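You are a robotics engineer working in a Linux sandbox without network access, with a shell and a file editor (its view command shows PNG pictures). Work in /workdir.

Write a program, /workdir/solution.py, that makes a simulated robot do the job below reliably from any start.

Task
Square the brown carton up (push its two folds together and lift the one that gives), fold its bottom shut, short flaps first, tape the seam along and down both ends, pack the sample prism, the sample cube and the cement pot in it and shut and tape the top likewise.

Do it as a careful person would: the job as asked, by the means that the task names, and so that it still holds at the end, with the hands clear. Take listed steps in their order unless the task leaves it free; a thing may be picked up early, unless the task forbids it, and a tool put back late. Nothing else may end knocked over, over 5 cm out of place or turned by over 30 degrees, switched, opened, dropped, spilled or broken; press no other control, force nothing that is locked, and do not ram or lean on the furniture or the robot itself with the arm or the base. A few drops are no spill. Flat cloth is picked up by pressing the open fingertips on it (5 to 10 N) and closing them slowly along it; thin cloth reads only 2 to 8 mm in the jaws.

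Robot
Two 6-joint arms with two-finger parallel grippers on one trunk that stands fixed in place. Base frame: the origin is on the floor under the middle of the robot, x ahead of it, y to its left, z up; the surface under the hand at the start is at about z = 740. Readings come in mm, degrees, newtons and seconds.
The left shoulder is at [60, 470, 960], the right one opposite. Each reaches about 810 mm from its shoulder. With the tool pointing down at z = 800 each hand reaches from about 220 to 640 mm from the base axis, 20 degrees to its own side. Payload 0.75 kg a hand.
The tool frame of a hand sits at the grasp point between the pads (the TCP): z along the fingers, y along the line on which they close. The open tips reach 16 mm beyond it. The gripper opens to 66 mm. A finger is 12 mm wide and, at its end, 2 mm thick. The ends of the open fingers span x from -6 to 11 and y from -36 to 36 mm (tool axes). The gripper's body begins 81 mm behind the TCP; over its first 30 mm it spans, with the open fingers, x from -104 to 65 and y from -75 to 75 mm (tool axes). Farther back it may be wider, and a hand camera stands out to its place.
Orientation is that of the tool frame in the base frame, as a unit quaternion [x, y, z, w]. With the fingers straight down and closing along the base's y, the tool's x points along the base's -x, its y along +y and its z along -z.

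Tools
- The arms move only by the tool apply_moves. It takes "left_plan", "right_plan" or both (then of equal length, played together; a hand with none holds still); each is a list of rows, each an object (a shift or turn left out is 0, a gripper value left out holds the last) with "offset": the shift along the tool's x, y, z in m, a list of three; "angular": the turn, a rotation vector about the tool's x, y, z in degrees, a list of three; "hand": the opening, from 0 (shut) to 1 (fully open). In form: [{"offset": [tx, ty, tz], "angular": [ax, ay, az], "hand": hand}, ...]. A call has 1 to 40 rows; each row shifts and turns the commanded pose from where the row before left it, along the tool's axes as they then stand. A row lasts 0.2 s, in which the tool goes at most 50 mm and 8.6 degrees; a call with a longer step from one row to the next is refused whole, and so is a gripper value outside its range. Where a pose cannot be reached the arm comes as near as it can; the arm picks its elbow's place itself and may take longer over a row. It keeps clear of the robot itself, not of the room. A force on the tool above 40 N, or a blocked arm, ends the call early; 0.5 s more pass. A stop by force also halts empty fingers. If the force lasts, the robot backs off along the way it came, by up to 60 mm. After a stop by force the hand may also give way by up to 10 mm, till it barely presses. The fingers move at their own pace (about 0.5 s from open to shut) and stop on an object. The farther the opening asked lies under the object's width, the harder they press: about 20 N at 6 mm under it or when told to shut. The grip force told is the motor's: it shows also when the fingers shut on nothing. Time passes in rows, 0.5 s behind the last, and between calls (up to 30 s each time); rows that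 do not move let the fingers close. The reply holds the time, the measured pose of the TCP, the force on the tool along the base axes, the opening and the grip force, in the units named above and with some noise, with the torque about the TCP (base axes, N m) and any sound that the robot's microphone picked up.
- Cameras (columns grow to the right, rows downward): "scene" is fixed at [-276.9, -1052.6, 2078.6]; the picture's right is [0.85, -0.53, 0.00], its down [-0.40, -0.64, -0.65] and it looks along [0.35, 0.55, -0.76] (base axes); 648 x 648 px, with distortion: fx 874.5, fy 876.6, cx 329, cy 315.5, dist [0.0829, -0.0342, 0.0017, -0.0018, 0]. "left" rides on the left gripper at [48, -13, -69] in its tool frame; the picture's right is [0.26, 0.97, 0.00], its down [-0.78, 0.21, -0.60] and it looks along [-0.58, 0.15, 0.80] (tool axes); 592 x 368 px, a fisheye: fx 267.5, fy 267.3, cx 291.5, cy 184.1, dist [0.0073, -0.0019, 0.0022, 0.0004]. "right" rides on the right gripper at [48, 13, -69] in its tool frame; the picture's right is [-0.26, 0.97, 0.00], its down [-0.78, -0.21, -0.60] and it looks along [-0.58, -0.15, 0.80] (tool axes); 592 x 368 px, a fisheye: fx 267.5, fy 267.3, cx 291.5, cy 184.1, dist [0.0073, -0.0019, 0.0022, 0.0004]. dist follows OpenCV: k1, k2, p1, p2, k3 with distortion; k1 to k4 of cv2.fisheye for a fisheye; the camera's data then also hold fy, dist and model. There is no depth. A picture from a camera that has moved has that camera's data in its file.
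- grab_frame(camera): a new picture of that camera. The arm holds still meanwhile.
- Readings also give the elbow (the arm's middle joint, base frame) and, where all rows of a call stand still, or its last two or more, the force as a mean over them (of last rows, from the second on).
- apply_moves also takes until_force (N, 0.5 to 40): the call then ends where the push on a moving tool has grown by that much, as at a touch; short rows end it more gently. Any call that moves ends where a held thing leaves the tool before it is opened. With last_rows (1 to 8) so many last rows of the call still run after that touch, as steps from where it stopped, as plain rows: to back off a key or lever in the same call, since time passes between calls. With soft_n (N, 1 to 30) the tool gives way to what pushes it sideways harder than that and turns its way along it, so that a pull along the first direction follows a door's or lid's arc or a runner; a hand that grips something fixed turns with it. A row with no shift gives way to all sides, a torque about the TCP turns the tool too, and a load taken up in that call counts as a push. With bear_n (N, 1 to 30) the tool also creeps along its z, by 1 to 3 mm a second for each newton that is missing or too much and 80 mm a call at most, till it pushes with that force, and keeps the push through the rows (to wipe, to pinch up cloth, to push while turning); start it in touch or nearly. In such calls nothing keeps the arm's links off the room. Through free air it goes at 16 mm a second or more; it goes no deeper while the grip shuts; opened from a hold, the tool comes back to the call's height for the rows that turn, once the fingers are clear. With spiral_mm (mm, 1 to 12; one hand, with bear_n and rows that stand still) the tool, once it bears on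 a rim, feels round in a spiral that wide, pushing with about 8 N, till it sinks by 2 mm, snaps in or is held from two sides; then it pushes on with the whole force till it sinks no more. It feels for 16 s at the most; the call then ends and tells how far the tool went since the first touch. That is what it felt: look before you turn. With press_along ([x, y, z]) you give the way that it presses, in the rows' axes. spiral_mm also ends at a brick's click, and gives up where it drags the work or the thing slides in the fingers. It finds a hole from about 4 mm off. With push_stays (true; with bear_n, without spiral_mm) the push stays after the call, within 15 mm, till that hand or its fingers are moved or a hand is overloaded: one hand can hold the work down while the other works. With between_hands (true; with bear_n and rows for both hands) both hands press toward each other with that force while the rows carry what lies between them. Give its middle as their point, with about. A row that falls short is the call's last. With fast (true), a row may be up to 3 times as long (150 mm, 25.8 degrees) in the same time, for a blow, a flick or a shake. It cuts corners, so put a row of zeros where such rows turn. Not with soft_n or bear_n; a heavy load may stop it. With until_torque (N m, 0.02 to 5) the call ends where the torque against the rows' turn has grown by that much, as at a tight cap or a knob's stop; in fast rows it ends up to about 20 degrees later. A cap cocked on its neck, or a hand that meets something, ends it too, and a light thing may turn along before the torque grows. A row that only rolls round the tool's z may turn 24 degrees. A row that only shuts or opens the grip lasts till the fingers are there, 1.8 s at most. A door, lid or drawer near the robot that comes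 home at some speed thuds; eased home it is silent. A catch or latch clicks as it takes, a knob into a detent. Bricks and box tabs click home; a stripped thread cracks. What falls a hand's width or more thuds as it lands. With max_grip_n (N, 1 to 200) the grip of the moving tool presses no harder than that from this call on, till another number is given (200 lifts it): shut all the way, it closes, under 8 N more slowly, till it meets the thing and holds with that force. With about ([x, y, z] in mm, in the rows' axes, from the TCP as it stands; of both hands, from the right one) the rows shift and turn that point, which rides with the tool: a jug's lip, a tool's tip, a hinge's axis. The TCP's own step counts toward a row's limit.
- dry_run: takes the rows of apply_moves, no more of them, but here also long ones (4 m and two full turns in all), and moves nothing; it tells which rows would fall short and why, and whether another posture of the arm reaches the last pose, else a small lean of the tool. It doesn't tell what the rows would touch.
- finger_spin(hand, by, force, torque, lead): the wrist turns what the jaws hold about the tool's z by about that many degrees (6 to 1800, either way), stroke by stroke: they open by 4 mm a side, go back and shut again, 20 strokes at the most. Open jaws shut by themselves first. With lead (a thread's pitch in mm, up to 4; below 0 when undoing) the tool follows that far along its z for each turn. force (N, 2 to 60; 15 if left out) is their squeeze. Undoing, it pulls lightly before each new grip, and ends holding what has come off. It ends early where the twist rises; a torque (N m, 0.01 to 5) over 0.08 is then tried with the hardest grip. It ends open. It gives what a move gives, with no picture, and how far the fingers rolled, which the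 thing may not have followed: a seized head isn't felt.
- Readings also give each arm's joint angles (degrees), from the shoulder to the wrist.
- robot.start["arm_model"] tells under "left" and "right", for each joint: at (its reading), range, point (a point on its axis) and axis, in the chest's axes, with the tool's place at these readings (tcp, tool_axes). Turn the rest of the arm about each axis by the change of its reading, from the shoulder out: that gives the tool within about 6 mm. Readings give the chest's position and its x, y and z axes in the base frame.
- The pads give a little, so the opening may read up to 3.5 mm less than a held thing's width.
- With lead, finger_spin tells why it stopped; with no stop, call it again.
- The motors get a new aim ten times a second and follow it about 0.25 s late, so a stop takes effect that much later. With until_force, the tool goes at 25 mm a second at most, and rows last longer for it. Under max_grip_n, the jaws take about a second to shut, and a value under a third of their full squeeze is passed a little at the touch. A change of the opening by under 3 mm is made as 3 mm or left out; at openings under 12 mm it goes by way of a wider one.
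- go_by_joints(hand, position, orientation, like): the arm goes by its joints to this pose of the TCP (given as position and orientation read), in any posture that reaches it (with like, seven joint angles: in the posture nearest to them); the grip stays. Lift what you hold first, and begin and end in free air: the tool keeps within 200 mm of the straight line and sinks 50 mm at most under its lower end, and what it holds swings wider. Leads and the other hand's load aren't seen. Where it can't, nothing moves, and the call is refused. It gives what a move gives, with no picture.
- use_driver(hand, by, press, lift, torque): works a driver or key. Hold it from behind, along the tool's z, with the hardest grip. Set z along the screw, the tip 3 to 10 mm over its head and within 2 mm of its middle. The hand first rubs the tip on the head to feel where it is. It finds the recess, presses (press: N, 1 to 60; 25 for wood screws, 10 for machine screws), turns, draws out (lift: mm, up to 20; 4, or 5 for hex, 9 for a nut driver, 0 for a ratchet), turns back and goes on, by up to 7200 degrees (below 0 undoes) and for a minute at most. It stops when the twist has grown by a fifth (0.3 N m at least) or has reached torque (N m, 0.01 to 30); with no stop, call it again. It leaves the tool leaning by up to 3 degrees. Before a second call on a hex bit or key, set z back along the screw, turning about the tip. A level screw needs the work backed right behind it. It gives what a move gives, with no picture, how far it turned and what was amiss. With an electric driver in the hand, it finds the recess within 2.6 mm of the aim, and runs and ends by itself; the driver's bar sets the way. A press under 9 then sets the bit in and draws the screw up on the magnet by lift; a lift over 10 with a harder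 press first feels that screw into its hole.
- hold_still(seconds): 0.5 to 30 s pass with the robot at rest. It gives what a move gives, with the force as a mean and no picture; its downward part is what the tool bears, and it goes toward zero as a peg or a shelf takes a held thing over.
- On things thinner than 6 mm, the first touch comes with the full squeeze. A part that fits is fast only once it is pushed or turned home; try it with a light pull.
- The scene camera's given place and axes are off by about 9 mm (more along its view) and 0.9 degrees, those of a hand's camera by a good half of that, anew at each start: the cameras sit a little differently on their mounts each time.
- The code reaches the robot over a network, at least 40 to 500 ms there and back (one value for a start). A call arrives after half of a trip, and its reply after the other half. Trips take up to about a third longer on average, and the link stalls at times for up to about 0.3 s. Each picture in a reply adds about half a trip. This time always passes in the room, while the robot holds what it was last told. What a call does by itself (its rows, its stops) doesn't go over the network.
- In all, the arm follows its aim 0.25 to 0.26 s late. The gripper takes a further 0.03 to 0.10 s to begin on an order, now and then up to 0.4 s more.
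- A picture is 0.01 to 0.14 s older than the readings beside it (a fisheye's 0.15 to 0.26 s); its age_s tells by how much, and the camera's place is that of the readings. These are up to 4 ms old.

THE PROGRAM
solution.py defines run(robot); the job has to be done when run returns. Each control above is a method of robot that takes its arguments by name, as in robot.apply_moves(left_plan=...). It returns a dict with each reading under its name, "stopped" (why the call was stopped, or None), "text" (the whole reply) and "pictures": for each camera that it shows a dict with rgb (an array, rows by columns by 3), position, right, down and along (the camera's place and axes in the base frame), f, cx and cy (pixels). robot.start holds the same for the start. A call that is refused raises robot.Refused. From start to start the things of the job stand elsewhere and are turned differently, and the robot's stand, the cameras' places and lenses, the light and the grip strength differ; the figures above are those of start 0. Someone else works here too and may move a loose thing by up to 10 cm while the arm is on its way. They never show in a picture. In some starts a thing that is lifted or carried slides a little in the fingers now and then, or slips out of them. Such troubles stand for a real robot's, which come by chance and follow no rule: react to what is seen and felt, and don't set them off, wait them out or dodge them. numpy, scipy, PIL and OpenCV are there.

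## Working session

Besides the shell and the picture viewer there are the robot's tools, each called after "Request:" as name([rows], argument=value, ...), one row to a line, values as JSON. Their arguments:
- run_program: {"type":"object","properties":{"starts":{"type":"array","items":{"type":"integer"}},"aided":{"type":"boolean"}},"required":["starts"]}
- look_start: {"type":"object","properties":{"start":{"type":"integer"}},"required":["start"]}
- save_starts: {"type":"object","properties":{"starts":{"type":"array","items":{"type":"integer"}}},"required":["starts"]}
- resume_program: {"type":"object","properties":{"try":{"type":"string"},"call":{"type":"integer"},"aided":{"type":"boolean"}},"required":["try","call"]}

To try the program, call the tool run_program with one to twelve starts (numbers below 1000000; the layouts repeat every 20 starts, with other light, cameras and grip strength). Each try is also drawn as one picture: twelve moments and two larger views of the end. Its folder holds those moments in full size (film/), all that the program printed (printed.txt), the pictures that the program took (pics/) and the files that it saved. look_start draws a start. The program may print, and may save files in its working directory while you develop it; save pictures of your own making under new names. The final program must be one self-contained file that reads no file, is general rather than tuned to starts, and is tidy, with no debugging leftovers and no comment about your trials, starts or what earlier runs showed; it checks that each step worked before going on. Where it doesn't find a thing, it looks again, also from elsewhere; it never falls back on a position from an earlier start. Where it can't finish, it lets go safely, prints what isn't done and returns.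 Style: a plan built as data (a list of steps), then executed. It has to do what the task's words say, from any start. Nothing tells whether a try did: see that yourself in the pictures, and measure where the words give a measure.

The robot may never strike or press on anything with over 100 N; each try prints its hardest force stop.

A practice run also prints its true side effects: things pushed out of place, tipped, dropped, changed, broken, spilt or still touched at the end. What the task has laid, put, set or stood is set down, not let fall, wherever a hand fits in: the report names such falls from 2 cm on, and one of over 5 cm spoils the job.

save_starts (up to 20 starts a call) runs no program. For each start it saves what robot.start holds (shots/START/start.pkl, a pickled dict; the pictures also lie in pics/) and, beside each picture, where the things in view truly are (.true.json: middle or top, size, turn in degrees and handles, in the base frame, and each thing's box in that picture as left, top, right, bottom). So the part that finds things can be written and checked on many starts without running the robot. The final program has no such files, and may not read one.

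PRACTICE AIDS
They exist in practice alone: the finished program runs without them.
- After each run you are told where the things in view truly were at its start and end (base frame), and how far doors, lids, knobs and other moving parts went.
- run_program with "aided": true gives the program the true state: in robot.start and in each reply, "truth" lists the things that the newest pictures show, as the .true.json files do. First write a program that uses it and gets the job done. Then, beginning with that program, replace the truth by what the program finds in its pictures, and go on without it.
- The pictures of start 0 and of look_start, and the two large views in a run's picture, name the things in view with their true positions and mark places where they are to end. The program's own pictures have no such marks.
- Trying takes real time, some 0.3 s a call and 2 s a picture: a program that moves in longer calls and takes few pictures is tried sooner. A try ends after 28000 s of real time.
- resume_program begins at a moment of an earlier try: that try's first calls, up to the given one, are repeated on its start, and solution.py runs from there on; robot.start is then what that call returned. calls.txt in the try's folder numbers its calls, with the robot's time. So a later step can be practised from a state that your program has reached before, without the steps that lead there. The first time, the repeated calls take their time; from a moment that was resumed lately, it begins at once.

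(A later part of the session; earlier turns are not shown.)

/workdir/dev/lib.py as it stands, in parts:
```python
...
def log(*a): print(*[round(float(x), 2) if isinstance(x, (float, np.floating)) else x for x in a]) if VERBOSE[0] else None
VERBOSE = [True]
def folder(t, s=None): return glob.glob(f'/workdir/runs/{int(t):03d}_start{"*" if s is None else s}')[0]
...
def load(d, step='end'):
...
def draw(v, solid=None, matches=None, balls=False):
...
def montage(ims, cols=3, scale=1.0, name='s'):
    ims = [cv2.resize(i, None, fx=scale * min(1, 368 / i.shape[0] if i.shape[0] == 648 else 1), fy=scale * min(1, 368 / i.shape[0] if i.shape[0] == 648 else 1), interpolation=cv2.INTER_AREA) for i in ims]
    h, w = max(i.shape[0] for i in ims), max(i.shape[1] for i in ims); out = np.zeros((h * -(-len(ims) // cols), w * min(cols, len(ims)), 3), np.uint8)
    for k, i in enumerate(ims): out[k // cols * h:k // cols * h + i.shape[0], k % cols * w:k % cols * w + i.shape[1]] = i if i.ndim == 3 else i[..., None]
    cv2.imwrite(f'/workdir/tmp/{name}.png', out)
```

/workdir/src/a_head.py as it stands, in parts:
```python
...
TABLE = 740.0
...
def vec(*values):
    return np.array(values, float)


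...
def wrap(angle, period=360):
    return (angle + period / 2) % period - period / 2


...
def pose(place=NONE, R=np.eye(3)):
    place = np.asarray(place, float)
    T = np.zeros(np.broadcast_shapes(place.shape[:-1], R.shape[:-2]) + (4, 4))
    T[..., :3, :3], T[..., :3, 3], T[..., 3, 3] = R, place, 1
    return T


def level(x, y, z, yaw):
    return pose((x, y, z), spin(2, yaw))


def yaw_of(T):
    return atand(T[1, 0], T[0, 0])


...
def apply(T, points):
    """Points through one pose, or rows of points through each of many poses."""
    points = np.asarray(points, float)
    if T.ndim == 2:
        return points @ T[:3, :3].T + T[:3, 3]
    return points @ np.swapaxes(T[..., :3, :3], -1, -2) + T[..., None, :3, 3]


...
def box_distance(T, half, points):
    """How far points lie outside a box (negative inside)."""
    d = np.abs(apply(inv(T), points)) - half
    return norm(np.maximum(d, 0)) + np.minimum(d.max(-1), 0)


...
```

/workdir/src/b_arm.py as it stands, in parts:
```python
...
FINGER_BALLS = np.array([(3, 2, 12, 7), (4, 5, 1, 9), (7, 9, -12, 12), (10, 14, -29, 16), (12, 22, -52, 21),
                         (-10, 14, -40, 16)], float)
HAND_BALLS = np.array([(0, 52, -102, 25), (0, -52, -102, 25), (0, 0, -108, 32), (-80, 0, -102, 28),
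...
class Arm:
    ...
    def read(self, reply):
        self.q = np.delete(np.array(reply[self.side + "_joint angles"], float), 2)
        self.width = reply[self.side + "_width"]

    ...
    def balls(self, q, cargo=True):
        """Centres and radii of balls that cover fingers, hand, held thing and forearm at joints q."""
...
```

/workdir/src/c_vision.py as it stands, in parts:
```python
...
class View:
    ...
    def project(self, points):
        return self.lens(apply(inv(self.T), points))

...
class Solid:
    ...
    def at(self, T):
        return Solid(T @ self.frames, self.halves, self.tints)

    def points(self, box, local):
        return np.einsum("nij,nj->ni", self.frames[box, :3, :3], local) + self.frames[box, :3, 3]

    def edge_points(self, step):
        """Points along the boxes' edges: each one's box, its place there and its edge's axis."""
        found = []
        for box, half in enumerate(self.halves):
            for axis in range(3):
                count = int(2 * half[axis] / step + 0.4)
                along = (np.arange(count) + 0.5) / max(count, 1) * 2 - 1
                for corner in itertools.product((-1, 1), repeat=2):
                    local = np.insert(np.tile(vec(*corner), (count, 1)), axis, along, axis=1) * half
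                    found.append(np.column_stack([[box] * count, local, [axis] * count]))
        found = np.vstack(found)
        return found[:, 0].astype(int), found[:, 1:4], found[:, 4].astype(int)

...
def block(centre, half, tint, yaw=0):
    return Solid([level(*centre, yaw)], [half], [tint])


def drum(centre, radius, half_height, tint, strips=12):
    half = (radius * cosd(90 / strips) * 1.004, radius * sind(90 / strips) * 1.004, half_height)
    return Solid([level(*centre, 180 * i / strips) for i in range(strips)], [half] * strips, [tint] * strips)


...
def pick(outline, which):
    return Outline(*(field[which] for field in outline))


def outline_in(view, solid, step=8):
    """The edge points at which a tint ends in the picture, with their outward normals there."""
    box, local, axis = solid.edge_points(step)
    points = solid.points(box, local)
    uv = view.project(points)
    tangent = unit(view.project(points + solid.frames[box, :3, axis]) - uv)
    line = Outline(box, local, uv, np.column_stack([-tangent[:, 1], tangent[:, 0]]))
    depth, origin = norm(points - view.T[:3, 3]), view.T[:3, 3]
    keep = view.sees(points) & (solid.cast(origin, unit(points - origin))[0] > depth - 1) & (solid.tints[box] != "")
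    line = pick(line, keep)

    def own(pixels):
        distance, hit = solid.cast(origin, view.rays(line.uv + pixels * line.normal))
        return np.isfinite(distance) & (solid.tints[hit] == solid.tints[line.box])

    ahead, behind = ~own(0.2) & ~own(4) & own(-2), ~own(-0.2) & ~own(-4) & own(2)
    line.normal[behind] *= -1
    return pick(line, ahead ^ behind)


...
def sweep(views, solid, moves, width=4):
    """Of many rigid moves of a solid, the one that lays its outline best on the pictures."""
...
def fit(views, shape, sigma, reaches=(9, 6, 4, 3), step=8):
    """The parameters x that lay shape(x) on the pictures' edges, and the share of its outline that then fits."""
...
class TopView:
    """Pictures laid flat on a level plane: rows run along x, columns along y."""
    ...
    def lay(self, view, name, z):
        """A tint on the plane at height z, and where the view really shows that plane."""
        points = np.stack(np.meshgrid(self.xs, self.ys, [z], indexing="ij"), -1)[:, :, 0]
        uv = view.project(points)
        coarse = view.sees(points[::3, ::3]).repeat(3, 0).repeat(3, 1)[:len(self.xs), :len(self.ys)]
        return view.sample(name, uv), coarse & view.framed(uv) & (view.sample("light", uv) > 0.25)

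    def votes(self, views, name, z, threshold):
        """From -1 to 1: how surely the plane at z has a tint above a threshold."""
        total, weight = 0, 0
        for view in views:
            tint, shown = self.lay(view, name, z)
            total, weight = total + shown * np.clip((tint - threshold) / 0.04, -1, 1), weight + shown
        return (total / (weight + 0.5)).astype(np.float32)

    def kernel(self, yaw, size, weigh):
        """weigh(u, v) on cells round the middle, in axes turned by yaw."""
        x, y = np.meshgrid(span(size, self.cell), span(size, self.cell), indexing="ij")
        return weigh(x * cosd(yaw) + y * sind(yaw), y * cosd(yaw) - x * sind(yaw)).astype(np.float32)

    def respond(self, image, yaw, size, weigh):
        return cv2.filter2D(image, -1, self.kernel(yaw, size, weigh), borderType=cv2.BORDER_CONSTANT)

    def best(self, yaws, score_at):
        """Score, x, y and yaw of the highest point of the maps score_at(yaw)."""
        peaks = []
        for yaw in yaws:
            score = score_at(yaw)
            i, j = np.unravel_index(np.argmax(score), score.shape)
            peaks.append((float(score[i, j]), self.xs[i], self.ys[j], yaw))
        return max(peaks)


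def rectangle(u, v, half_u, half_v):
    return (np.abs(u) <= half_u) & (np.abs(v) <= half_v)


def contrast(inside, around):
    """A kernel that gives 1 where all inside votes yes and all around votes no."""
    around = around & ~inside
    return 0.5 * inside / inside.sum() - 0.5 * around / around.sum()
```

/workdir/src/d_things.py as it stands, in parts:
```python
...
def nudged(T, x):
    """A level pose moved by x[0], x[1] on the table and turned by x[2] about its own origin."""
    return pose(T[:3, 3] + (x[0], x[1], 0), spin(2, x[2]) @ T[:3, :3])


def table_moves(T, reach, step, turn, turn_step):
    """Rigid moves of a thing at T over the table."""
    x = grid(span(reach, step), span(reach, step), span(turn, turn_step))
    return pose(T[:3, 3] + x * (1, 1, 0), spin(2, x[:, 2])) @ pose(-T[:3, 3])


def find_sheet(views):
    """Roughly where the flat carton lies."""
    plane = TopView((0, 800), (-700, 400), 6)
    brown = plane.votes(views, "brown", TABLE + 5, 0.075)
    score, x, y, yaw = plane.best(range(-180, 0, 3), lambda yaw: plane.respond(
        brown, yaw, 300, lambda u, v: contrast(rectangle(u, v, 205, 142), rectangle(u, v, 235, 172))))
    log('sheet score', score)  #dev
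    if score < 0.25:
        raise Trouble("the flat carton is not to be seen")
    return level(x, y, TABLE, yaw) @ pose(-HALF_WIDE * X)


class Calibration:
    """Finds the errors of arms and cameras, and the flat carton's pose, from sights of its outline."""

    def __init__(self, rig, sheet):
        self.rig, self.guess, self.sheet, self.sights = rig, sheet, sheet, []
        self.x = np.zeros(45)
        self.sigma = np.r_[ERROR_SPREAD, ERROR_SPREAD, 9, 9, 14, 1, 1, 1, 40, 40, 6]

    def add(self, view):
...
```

View /workdir/tmp/s.png

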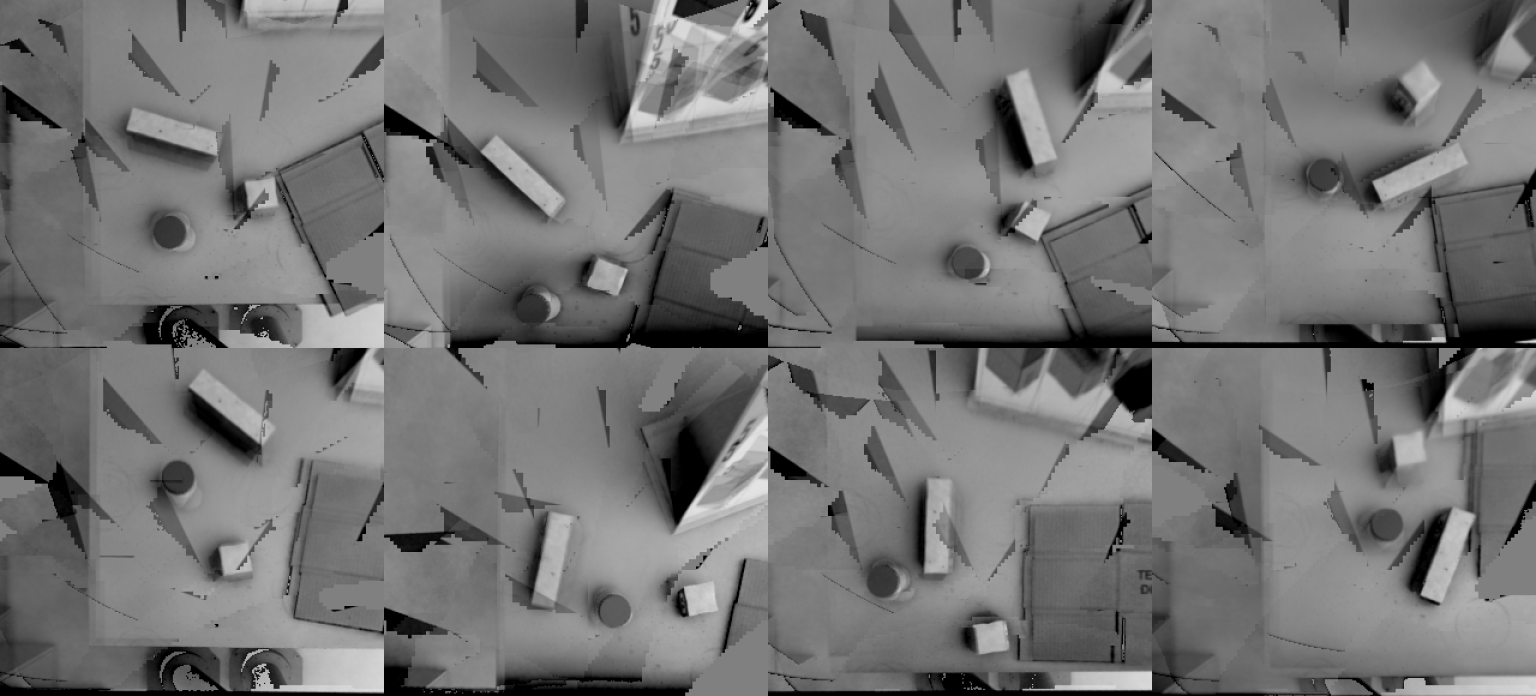

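```bash
cd /workdir; python3 - <<'E'
s=open('src/b_arm.py').read()
s=s.replace("(-10, 14, -40, 16)], float)","(-7, 8, -27, 13), (-12, 13, -50, 19)], float)")
open('src/b_arm.py','w').write(s)
s=open('src/c_vision.py').read()
s=s.replace("    return pick(line, ahead ^ behind)","    return pick(line, (ahead ^ behind) | (solid.tints[line.box] == \"grey\"))")
s=s.replace('"""The edge points at which a tint ends in the picture, with their outward normals there."""','"""The edge points at which a tint ends in the picture (of grey things, all in sight), with their normals."""')
a=s.index("    def best(self, yaws"); b=s.index("def rectangle")
s=s[:a]+'''    def peaks(self, yaws, score_at, count=1):
        """Score, x, y and yaw of the highest separate points of the maps score_at(yaw)."""
        scores = np.array([score_at(yaw) for yaw in yaws])
        top, found = scores.max(0), []
        for _ in range(count):
            i, j = np.unravel_index(np.argmax(top), top.shape)
            found.append((float(top[i, j]), self.xs[i], self.ys[j], yaws[np.argmax(scores[:, i, j])]))
            top[np.hypot(self.xs[:, None] - self.xs[i], self.ys - self.ys[j]) < 30] = -np.inf
        return found


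'''+s[b:]
s=s.replace('''    def kernel(self, yaw''','''    def median(self, views, name, z):
        """A tint on the plane at z, less each view's own median, as most views show it; 0 where none does."""
        layers = [np.ma.array(tint, mask=~shown) for tint, shown in (self.lay(view, name, z) for view in views)]
        return np.ma.median(np.ma.array([layer - np.ma.median(layer) for layer in layers]), 0).filled(0).astype(np.float32)

    def kernel(self, yaw''')
open('src/c_vision.py','w').write(s)
s=open('src/d_things.py').read()
s=s.replace('''    score, x, y, yaw = plane.best(range(-180, 0, 3), lambda yaw: plane.respond(
        brown, yaw, 300, lambda u, v: contrast(rectangle(u, v, 205, 142), rectangle(u, v, 235, 172))))''','''    score, x, y, yaw = plane.peaks(range(-180, 0, 3), lambda yaw: plane.respond(
        brown, yaw, 300, lambda u, v: contrast(rectangle(u, v, 205, 142), rectangle(u, v, 235, 172))))[0]''')
s=s.replace('''class Calibration:''','''# A good's frame stands on the table under its middle; the hand closes along its y.
Good = namedtuple("Good", "name half weight solid")
PRISM = Good("sample prism", vec(80, 20, 20), 5.5, block((0, 0, 20), (80, 20, 20), "grey"))
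CUBE = Good("sample cube", vec(25, 25, 25), 2.7, block((0, 0, 25), (25, 25, 25), "grey"))
POT = Good("cement pot", vec(27, 27, 23), 1.0, drum((0, 0, 42), 27, 4, "red") + drum((0, 0, 19), 25.5, 19, "", 4))
GOODS = (PRISM, CUBE, POT)

# The tape gun's frame is on the table under its middle as it lies, x from the handle to the roller.
ROLL, ROLLER, GUN_CENTRE = vec(34.5, 9.5, 29), vec(141, -52, 29), vec(15, -5, 22)
GUN = (drum(ROLL, 54, 24, "orange") + drum(ROLL + 1 * Z, 37, 25, "blue") + block((-89, -17, 29), (64, 10, 17), "blue")
       + drum(ROLLER, 12, 25, "", 3))


def fit_on_table(views, solid, guess, reach=0):
    """A solid's pose on the table near a guess, which may be off by `reach`; and the fit."""
    if reach:
        guess = sweep(views, solid.at(guess), table_moves(guess, reach, reach / 7, 10, 2.5), 3) @ guess
    found = fit(views, lambda x: solid.at(nudged(guess, x)), (8, 8, 8), (7, 4, 3), 6)
    return nudged(guess, found.x), found


def good_candidates(views, good, plane):
    """Poses at which the pictures show something like a good's top."""
    top = TABLE + 2 * good.half[2]
    if good is POT:
        red = plane.votes(views, "red", top, 0.08)
        found = plane.peaks([0], lambda yaw: plane.respond(
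            red, yaw, 45, lambda u, v: contrast(np.hypot(u, v) < 25, np.hypot(u, v) < 42)), 2)
    else:
        grey = np.clip(plane.median(views, "grey", top), -0.1, 0.16)
        a, b = good.half[:2]

        def edge(normal, half, other):
            def weigh(u, v):
                depth, along = half - (u, v, -u, -v)[normal], (v, u)[normal % 2]
                strip = (np.abs(along) < other - 2) & (np.abs(depth) < 9)
                return contrast(strip & (depth > 2), strip & (depth < -2))
            return weigh

        def score_at(yaw):
            sides = [plane.respond(grey, yaw, a + 20, edge(k, *((a, b), (b, a))[k % 2])) for k in range(4)]
            return np.minimum(np.array(sides), 0.03).sum(0) + np.min(sides, 0)

        found = plane.peaks(range(0, 180 if a > b else 90, 5), score_at, 4)
    return [level(x, y, TABLE, yaw) for _, x, y, yaw in found]


def find_good(views, good, plane, others=()):
    """A good's pose on the table, or None; `others` are (good, pose) of those known to lie elsewhere."""
    best, place = 0.62, None
    for guess in good_candidates(views, good, plane):
        T, found = fit_on_table(views, good.solid, guess)
        log('   candidate', good.name, T[:2, 3], yaw_of(T), found.count, found.share)  #dev
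        apart = all(box_distance(P, other.half, T[:3, 3]) > good.half[1] - 6 for other, P in others)
        if apart and found.count >= 14 and found.share > best:
            best, place = found.share, T
    return place


def find_gun(views):
    """The pose of the lying tape gun, or None."""
    plane = TopView((100, 800), (-950, -100), 4)
    hub, tape = (plane.votes(views, name, TABLE + 54, limit) for name, limit in (("blue", 0.12), ("orange", 0.08)))
    handle = plane.votes(views, "blue", TABLE + 44, 0.12)
    roll = (plane.respond(hub, 0, 60, lambda u, v: contrast(np.hypot(u, v) < 33, np.hypot(u, v) < 54))
            + plane.respond(tape, 0, 60, lambda u, v: -contrast(np.hypot(u, v) < 37, np.hypot(u, v) < 52)))
    score, x, y, yaw = plane.peaks(range(0, 360, 4), lambda yaw: roll + plane.respond(
        handle, yaw, 200, lambda u, v: contrast(rectangle(u + 128, v + 26, 58, 10), rectangle(u + 128, v + 26, 58, 35))))[0]
    T, found = fit_on_table(views, GUN, level(x, y, TABLE, yaw) @ pose(-ROLL * (1, 1, 0)), 10)
    log('   gun', score, T[:2, 3], yaw_of(T), found.count, found.share)  #dev
    return T if found.share > 0.6 and found.count > 30 else None


def find_table_edges(views):
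    """The least x and the greatest y of the table top, where its colour ends."""
    plane = TopView((180, 640), (-120, 560), 4)
    warmth, light = (plane.median(views, name, TABLE) for name in ("brown", "grey"))
    across = np.median(warmth[plane.xs > 300], 0)
    fall = across[:-4] - across[4:]
    left = plane.ys[2:-2][np.argmax(fall * (plane.ys[2:-2] > 150))] if fall.max() > 0.012 else plane.ys[-1]
    strip = (plane.ys > 0) & (plane.ys < left - 20)
    change = np.median((np.abs(warmth[3:] - warmth[:-3]) * 3 + np.abs(light[3:] - light[:-3]))[:, strip], 1)
    edges = plane.xs[1:-2][(change > 0.06) & (plane.xs[1:-2] < 330)]
    log('   table', fall.max(), change.max())  #dev
    return (edges.max() if len(edges) else plane.xs[0]), left


class Calibration:''')
open('src/d_things.py','w').write(s)
E
cat > tmp/t.py <<'E'
exec(open('/workdir/dev/lib.py').read())
import time
VERBOSE[0]=False
for t,s in [(63,0)]+[(64,s) for s in (1,2,5,7,11,12,15,19)]:
    job,A=load(folder(t,s)); t0=time.time()
    for v in A:
        if v.camera!='scene': v.hiding=np.column_stack(job.rig.arms[v.camera].balls(v.q))[:14]
    V=[v for v in A if v.step=='survey' and v.camera=='left']; tr=A[-1]['truth'] if 0 else A[-1].truth
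    P=TopView((190,760),(-200,440),3); o=[]; known=[]
    for g in (POT,PRISM,CUBE):
        c=[(fit_on_table(V,g.solid,x)) for x in good_candidates(V,g,P)]
        T=find_good(V,g,P,known); known.append((g,T)); k=tr[g.name]
        o+=[g.name[-4:],T[:2,3]-k['centre'][:2],round(wrap(yaw_of(T)-k['yaw'],90),1) if g is not POT else '',[round(f.share,2) for _,f in c]]
    G=find_gun([v for v in A if v.step=='survey' and v.camera=='right']); k=tr.get('blue tape gun')
    print(s,*o,'\n     gun',G[:2,3],round(yaw_of(G),1),k and (k['centre'][:2],k['yaw']),'table',find_table_edges(V),round(time.time()-t0,1))
E
python3 tmp/t.py
```

```text
Traceback (most recent call last):
  File "/workdir/tmp/t.py", line 13, in <module>
    o+=[g.name[-4:],T[:2,3]-k['centre'][:2],round(wrap(yaw_of(T)-k['yaw'],90),1) if g is not POT else '',[round(f.share,2) for _,f in c]]
                    ~^^^^^^
TypeError: 'NoneType' object is not subscriptable
```

```bash
cd /workdir; cat > tmp/t2.py <<'E'
exec(open('/workdir/dev/lib.py').read())
job,A=load(folder(64,7))
for v in A:
    if v.camera!='scene': v.hiding=np.column_stack(job.rig.arms[v.camera].balls(v.q))[:14]
V=[v for v in A if v.step=='survey' and v.camera=='left']; tr=A[-1].truth; P=TopView((190,760),(-200,440),3); ims=[]
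def crop(v,solid,T,f,k):
    im=draw(v,None); c=v.project(T[:3,3]+20*Z).astype(int); im=cv2.copyMakeBorder(im,80,80,80,80,0)[c[1]:c[1]+160,c[0]:c[0]+160]; im=cv2.resize(im,None,fx=2,fy=2,interpolation=cv2.INTER_CUBIC)
    for p,col in ((outline_in(v,solid.at(T),6).uv,(0,255,0)),(f.matches[k].uv,(0,0,255))):
        for u in p: cv2.circle(im,tuple(np.round((u-c+80+.25)*2).astype(int)),1,col,-1)
    return im
for g in (POT,PRISM,CUBE):
    c=[(fit_on_table(V,g.solid,x)) for x in good_candidates(V,g,P)]
    print(g.name,tr[g.name]['centre'],tr[g.name]['yaw'],[(T[:2,3],int(yaw_of(T)),round(f.share,2),f.count) for T,f in c])
    T,f=c[0]
    ims+=[crop(V[k],g.solid,T,f,k) for k in (3,4)]
W=[v for v in A if v.step=='survey' and v.camera=='right']; G=find_gun(W)
montage(ims,6)
E
python3 tmp/t2.py
```

```text
cement pot [461.0, 192.0, 763.0] -106.0 [(array([467.45, 191.19]), 3, 0.84, 107), (array([ 523., -173.]), 0, 0.0, 0)]
sample prism [466.0, 32.0, 760.0] -65.0 [(array([473.66,  30.64]), 114, 0.86, 349), (array([399.18,  52.2 ]), 32, 0.29, 102), (array([474.56, -48.11]), 85, 0.2, 62), (array([580.03,  49.42]), 155, 0.22, 125)]
sample cube [611.0, 36.0, 765.0] -141.0 [(array([618.5 ,  34.68]), 38, 0.79, 283), (array([ 661.73, -115.69]), -10, 0.27, 64), (array([460.27,  29.41]), 80, 0.32, 70), (array([443.08,  65.92]), 71, 0.19, 52)]
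   gun 1.83 [ 427.03 -700.28] 4.01 176 0.53
```

View /workdir/tmp/s.png

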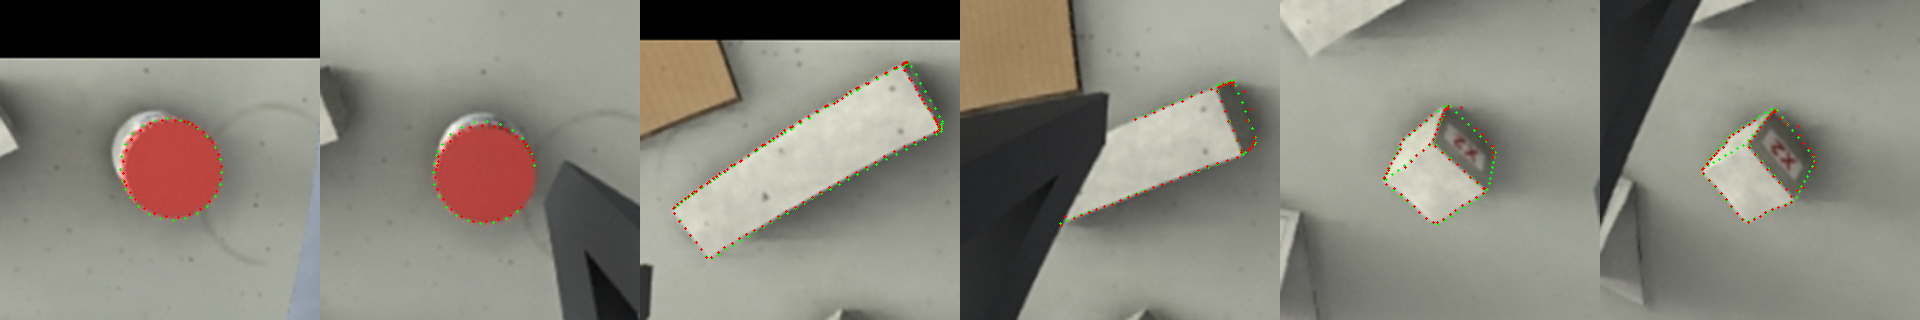

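```bash
cd /workdir; cat > tmp/t2.py <<'E'
exec(open('/workdir/dev/lib.py').read())
VERBOSE[0]=False; ims=[]
for s in (1,2,5,11,15,19):
    job,A=load(folder(64,s))
    for v in A:
        if v.camera!='scene': v.hiding=np.column_stack(job.rig.arms[v.camera].balls(v.q))[:14]
    V=[v for v in A if v.step=='survey' and v.camera=='left']; P=TopView((190,760),(-200,440),3)
    T=good_candidates(V,POT,P)[0]
    f=fit(V,lambda x:(drum((0,0,44+x[3]),27+x[4],2+x[5],'red')+drum((0,0,19),25.5,19,'',4)).at(nudged(T,x)),(8,8,8,2,2,2),(7,4,3,3),4); print(s,'pot',f.x[3:],round(f.share,2),end=' ')
    W=[v for v in A if v.step=='survey' and v.camera=='right']; k=A[-1].truth.get('blue tape gun')
    if not k: continue
    G=level(*k['centre'][:2],TABLE,k['yaw']); G=fit_on_table(W,GUN,G,14)[0]
    def gun(x): return (drum(ROLL+x[3]*Z,54+x[4],24+x[5],'orange')+drum(ROLL+(1+x[6])*Z,37+x[7],25,'blue')+block((-89+x[8],-17,29+x[9]),(64+x[10],10+x[11],17+x[12]),'blue')).at(nudged(G,x))
    U=[job.rig.arms and v for v in A[4:] if v.camera=='right' and v.step=='survey' or v.camera=='scene']
    f=fit(U,gun,[8,8,8]+[4]*10,(7,5,4,3,3),5); print('gun',f.x[3:],round(f.share,2),nudged(G,f.x)[:2,3]-k['centre'][:2],round(yaw_of(nudged(G,f.x))-k['yaw'],1))
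    if s in (1,5):
      for v in W:
        c=v.project(apply(G,(0,0,30))).astype(int); ims.append(cv2.resize(cv2.copyMakeBorder(draw(v,gun(f.x)),130,130,130,130,0)[c[1]:c[1]+260,c[0]:c[0]+260],None,fx=1.7,fy=1.7,interpolation=cv2.INTER_CUBIC))
montage(ims,4)
E
python3 tmp/t2.py
```

```text
1 pot [-2.02  0.    0.  ] 0.99 gun [-2.18  0.    0.   -5.27  0.   -2.81 -3.09  0.    0.    0.  ] 0.63 [1.69 5.04] 1.3
2 pot [-0.82  0.    0.  ] 0.99 gun [-0.8   0.    0.   -3.26  0.   -0.93 -1.44  0.    0.    0.  ] 0.64 [-2.    5.39] 0.8
5 pot [-2.11  0.    0.  ] 0.93 gun [-1.5   0.    0.   -4.96  0.   -2.71 -0.5   0.    0.    0.  ] 0.64 [2.27 0.44] -0.1
11 pot [0.08 0.   0.  ] 0.96 gun [-2.65  0.    0.   -4.9   0.   -1.99 -3.19  0.    0.    0.  ] 0.62 [ 0.52 -4.66] -0.4
15 pot [-3.34  0.    0.  ] 1.0 gun [ 1.97  0.    0.    0.    0.   -2.9  -3.64  0.    0.    0.  ] 0.53 [13.53  1.04] 0.2
19 pot [-2.94  0.    0.  ] 0.97 gun [-5.75  0.    0.   -7.36  0.   -2.4  -3.83  0.    0.    0.  ] 0.69 [4.83 3.68] 1.0
```

View /workdir/tmp/s.png

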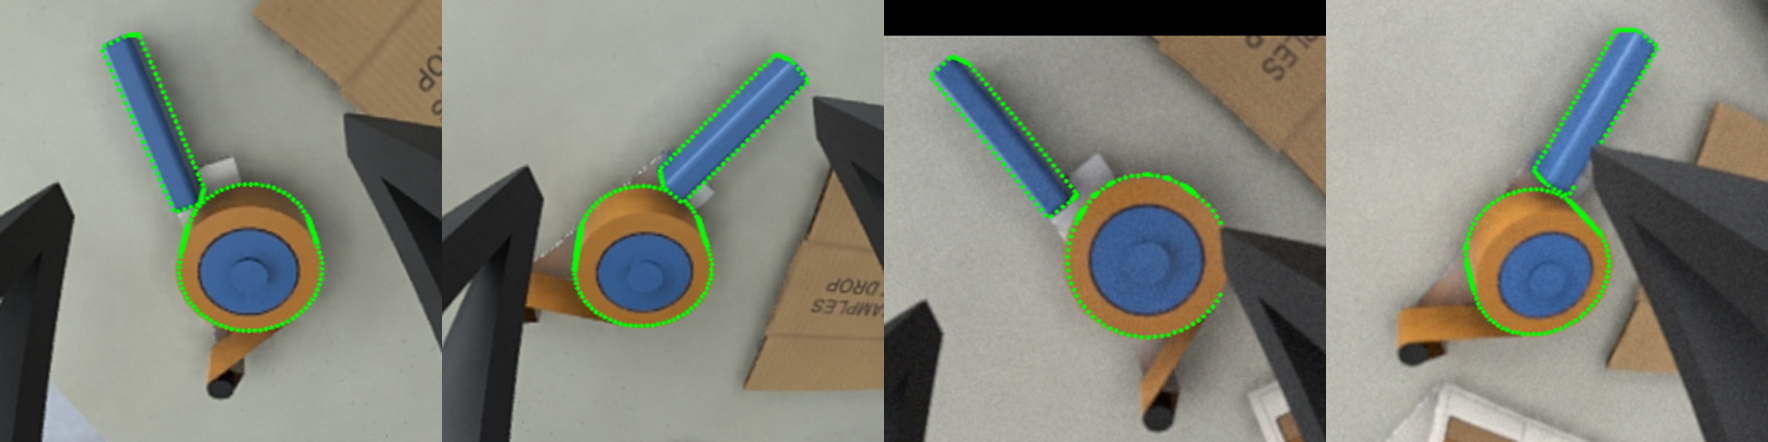

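```bash
cd /workdir; python3 - <<'E'
s=open('src/c_vision.py').read()
s=s.replace("self.frames[box, :3, :3], local) + self","self.frames[box, :3, :3], local * self.halves[box]) + self").replace("axis, along, axis=1) * half","axis, along, axis=1)").replace("each one's box, its place there and","each one's box, its place there (from -1 to 1) and")
open('src/c_vision.py','w').write(s)
E
cat > tmp/t2.py <<'E'
exec(open('/workdir/dev/lib.py').read())
VERBOSE[0]=False; ims=[]
for s in (1,2,5,11,19):
    job,A=load(folder(64,s))
    for v in A:
        if v.camera!='scene': v.hiding=np.column_stack(job.rig.arms[v.camera].balls(v.q))[:14]
    V=[v for v in A if v.step=='survey' and v.camera=='left']; P=TopView((190,760),(-200,440),3)
    T=good_candidates(V,POT,P)[0]
    f=fit(V,lambda x:(drum((0,0,44+x[3]),27+x[4],2+x[5],'red')+drum((0,0,19),25.5,19,'',4)).at(nudged(T,x)),(8,8,8,2,2,2),(7,4,3,3),4); print(s,'pot',f.x[3:],round(f.share,2),end=' ')
    W=[v for v in A if v.step=='survey' and v.camera=='right']; k=A[-1].truth.get('blue tape gun')
    G=level(*k['centre'][:2],TABLE,k['yaw']); G=fit_on_table(W,GUN,G,14)[0]
    def gun(x): return (drum(ROLL+x[3]*Z,54+x[4],24+x[5],'orange')+drum(ROLL+(1+x[6])*Z,36+x[7],25,'blue')+block((-90+x[8],-17,28+x[9]),(64+x[10],10+x[11],9+x[12]),'blue')+block((-90+x[8],-17,28+x[9]),(64+x[10],5+x[13],15+x[14]),'blue')+block((116+x[15],-4+x[16],29),(54,.3,24),'orange',-50+x[17])+drum(ROLLER,12,25,'',3)).at(nudged(G,x))
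    U=[v for v in A[4:] if v.camera=='right' and v.step=='survey']
    f=fit(U,gun,[8,8,8]+[3]*15,(7,5,4,3,3),5); print('gun',np.round(f.x[3:],1),round(f.share,2))
    if s in (1,5):
      for v in W:
        c=v.project(apply(G,(0,0,30))).astype(int); ims.append(cv2.resize(cv2.copyMakeBorder(draw(v,gun(f.x)),130,130,130,130,0)[c[1]:c[1]+260,c[0]:c[0]+260],None,fx=1.5,fy=1.5,interpolation=cv2.INTER_CUBIC))
montage(ims,4)
E
python3 tmp/t2.py
```

```text
1 pot [-1.14 -0.91  0.89] 1.0 gun [  1.4  -2.4   1.2   0.    0.   -0.7   3.1  -0.2  -2.4   8.1   0.    0.  -11.4  -7.2  -9.3] 0.86
2 pot [-0.59 -0.61  1.18] 0.99 gun [ 1.  -1.7  2.3  0.   0.  -0.4  1.8 -0.   0.7  3.6  0.6 -0.8 -4.  -3.6  2.2] 0.66
5 pot [-1.84 -0.73 -1.1 ] 1.0 gun [ 3.  -2.3  0.7  0.   0.   0.2  4.6 -0.4 -1.9  7.7  0.   0.1 -5.4 -4.9  2.7] 0.86
11 pot [ 0.48 -0.86  0.95] 1.0 gun [ 4.1 -2.3 -1.8  0.   0.   0.9  0.4 -0.9 -0.5  5.1  3.6  2.3 -5.4 -4.8  2.1] 0.83
19 pot [-1.87 -0.94  0.44] 1.0 gun [ 7.3 -2.1 -5.2  0.   0.   1.4  1.3 -0.7  0.4  2.2  1.7  1.3 -2.9 -2.6  2.2] 0.85
```

View /workdir/tmp/s.png

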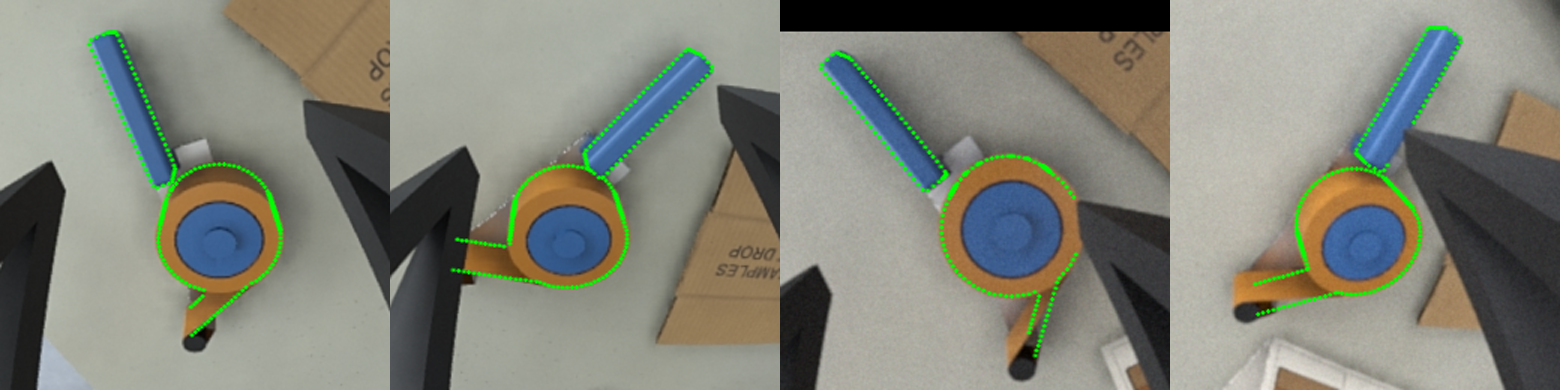

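```bash
cd /workdir; python3 - <<'E'
s=open('src/d_things.py').read()
s=s.replace('drum((0, 0, 42), 27, 4, "red")','drum((0, 0, 43), 26.2, 2.9, "red")')
a=s.index("ROLL, ROLLER, GUN_CENTRE"); b=s.index("def fit_on_table")
s=s[:a]+'''ROLL, ROLLER, GUN_CENTRE = vec(34.5, 9.5, 31), vec(141, -52, 30), vec(15, -5, 22)
GUN = (drum(ROLL, 52, 24, "orange") + drum(ROLL + 0.6 * Z, 36.5, 24, "blue") + drum(ROLLER, 12, 25, "", 3)
       + block((-89.5, -17, 30), (65.5, 10, 11), "blue") + block((-89.5, -17, 30), (65.5, 6.5, 16), "blue"))
GUN_BALLS = np.array([(*ROLL, 58), (*ROLLER, 28), (100, -25, 30, 34), (-60, -17, 30, 20), (-100, -17, 30, 20),
                      (-138, -17, 30, 20)])


'''+s[b:]
s=s.replace("best, place = 0.62, None","best, place = 0.5, None")
open('src/d_things.py','w').write(s)
E
python3 tmp/t.py; cat dev/x21.py
```

```text
0  pot [-4.26 -1.11]  [1.0, 0.0] rism [-4.27 -0.05] 0.3 [0.88, 0.27, 0.31, 0.33] cube [-2.75 -1.47] 0.7 [0.62, 0.31, 0.34, 0.2] 
     gun [ 385.89 -590.81] -14.3 ([386.0, -588.0], -15.0) table (np.int64(200), np.int64(400)) 5.2
1  pot [-6.35  4.56]  [1.0, 0.0] rism [-6.26  5.43] 0.7 [0.88, 0.12, 0.15, 0.2] cube [-5.78  4.51] 0.3 [0.85, 0.19, 0.17, 0.21] 
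     gun [ 519.71 -575.6 ] -6.7 ([520.0, -580.0], -8.0) table (np.int64(248), np.int64(356)) 5.1
2  pot [-6.06  1.16]  [0.99, 0.0] rism [-6.71  3.4 ] -0.1 [0.91, 0.36, 0.27, 0.29] cube [-6.27  0.81] 1.2 [0.76, 0.29, 0.2, 0.25] 
     gun [ 357.22 -539.67] 38.2 ([359.0, -544.0], 38.0) table (np.int64(180), np.int64(404)) 5.1
5  pot [-2.78 -1.02]  [1.0, 0.0] rism [-3.54 -1.29] -0.3 [0.85, 0.33, 0.22, 0.21] cube [-3.15 -1.51] 0.0 [0.81, 0.32, 0.35, 0.18] 
     gun [ 441.72 -536.32] 9.1 ([441.0, -536.0], 9.0) table (np.int64(200), np.int64(348)) 5.2
7  pot [ 6.21 -0.86]  [1.0, 0.0] rism [ 7.66 -1.36] -0.5 [0.86, 0.29, 0.2, 0.22] cube [ 7.5  -1.32] -0.5 [0.79, 0.27, 0.32, 0.19] 
     gun [ 426.14 -699.74] 4.2 ([417.0, -700.0], 4.0) table (np.int64(212), np.int64(300)) 5.5
11  pot [ 5.63 -6.78]  [1.0, 0.0] rism [ 6.15 -8.4 ] 0.4 [0.9, 0.24, 0.15, 0.25] cube [ 3.99 -6.28] -0.9 [0.87, 0.3, 0.36, 0.42] 
     gun [ 430.18 -585.02] 9.6 ([431.0, -580.0], 10.0) table (np.int64(260), np.int64(344)) 5.1
12  pot [ 1.09 -2.94]  [0.98, 0.0] rism [ 0.93 -4.25] -0.7 [0.85, 0.32, 0.44, 0.28] cube [ 0.43 -5.23] -0.4 [0.74, 0.21, 0.34, 0.21] 
     gun [ 328.15 -705.1 ] 22.1 ([329.0, -703.0], 22.0) table (np.int64(204), np.int64(296)) 5.3
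15  pot [ 4.43 -0.09]  [1.0, 0.26] rism [6.05 0.2 ] 0.0 [0.88, 0.25, 0.37, 0.28] cube [ 5.98 -0.81] -0.1 [0.82, 0.22, 0.17, 0.27] 
     gun [ 499.81 -570.59] -4.2 ([488.0, -572.0], -5.0) table (np.int64(208), np.int64(400)) 5.2
19  pot [-4.15  3.8 ]  [1.0, 0.0] rism [-2.89  3.47] -0.5 [0.79, 0.25, 0.29, 0.29] cube [-3.62  4.35] -0.3 [0.76, 0.22, 0.36, 0.31] 
     gun [ 428.56 -654.26] 5.4 ([426.0, -657.0], 5.0) table (np.int64(200), np.int64(304)) 4.3
START = 14
def main(b):
    c = vec(361.5, -104, 881.5); a = heading(-87.3)
    def S(s, phi, rho=60, el=None):
        o = SIGN[s] * a; p = c + 120*o + 52*Z + rho * (cosd(phi)*Z - sind(phi)*o) + 4 * (cosd(phi)*o + sind(phi)*Z)
        return tip(p, -o, 35 + phi * 35 / 135 + max(0, phi - 130) * .3, at=(0, 0, 16))
    b.look('scene')
    for phi in (136, 142, 148, 154, 160):
        b.move(left=S('left', phi), right=S('right', phi), rest=2, speed=8); b.status(phi); b.carton()
        if max(abs(b.force(s)[2]) for s in SIDES) > 12: break
    b.look('scene'); b.look('left')
    for phi in (130, 110, 90, 70, 50):
        b.move(left=S('left', phi), right=S('right', phi), rest=2, speed=8); b.status(phi); b.carton()
    b.move(**{s: shifted(S(s, 0), 60*Z + 60*SIGN[s]*a) for s in SIDES}); b.look('scene'); b.carton(); b.say(boxtruth(b, 0))
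```

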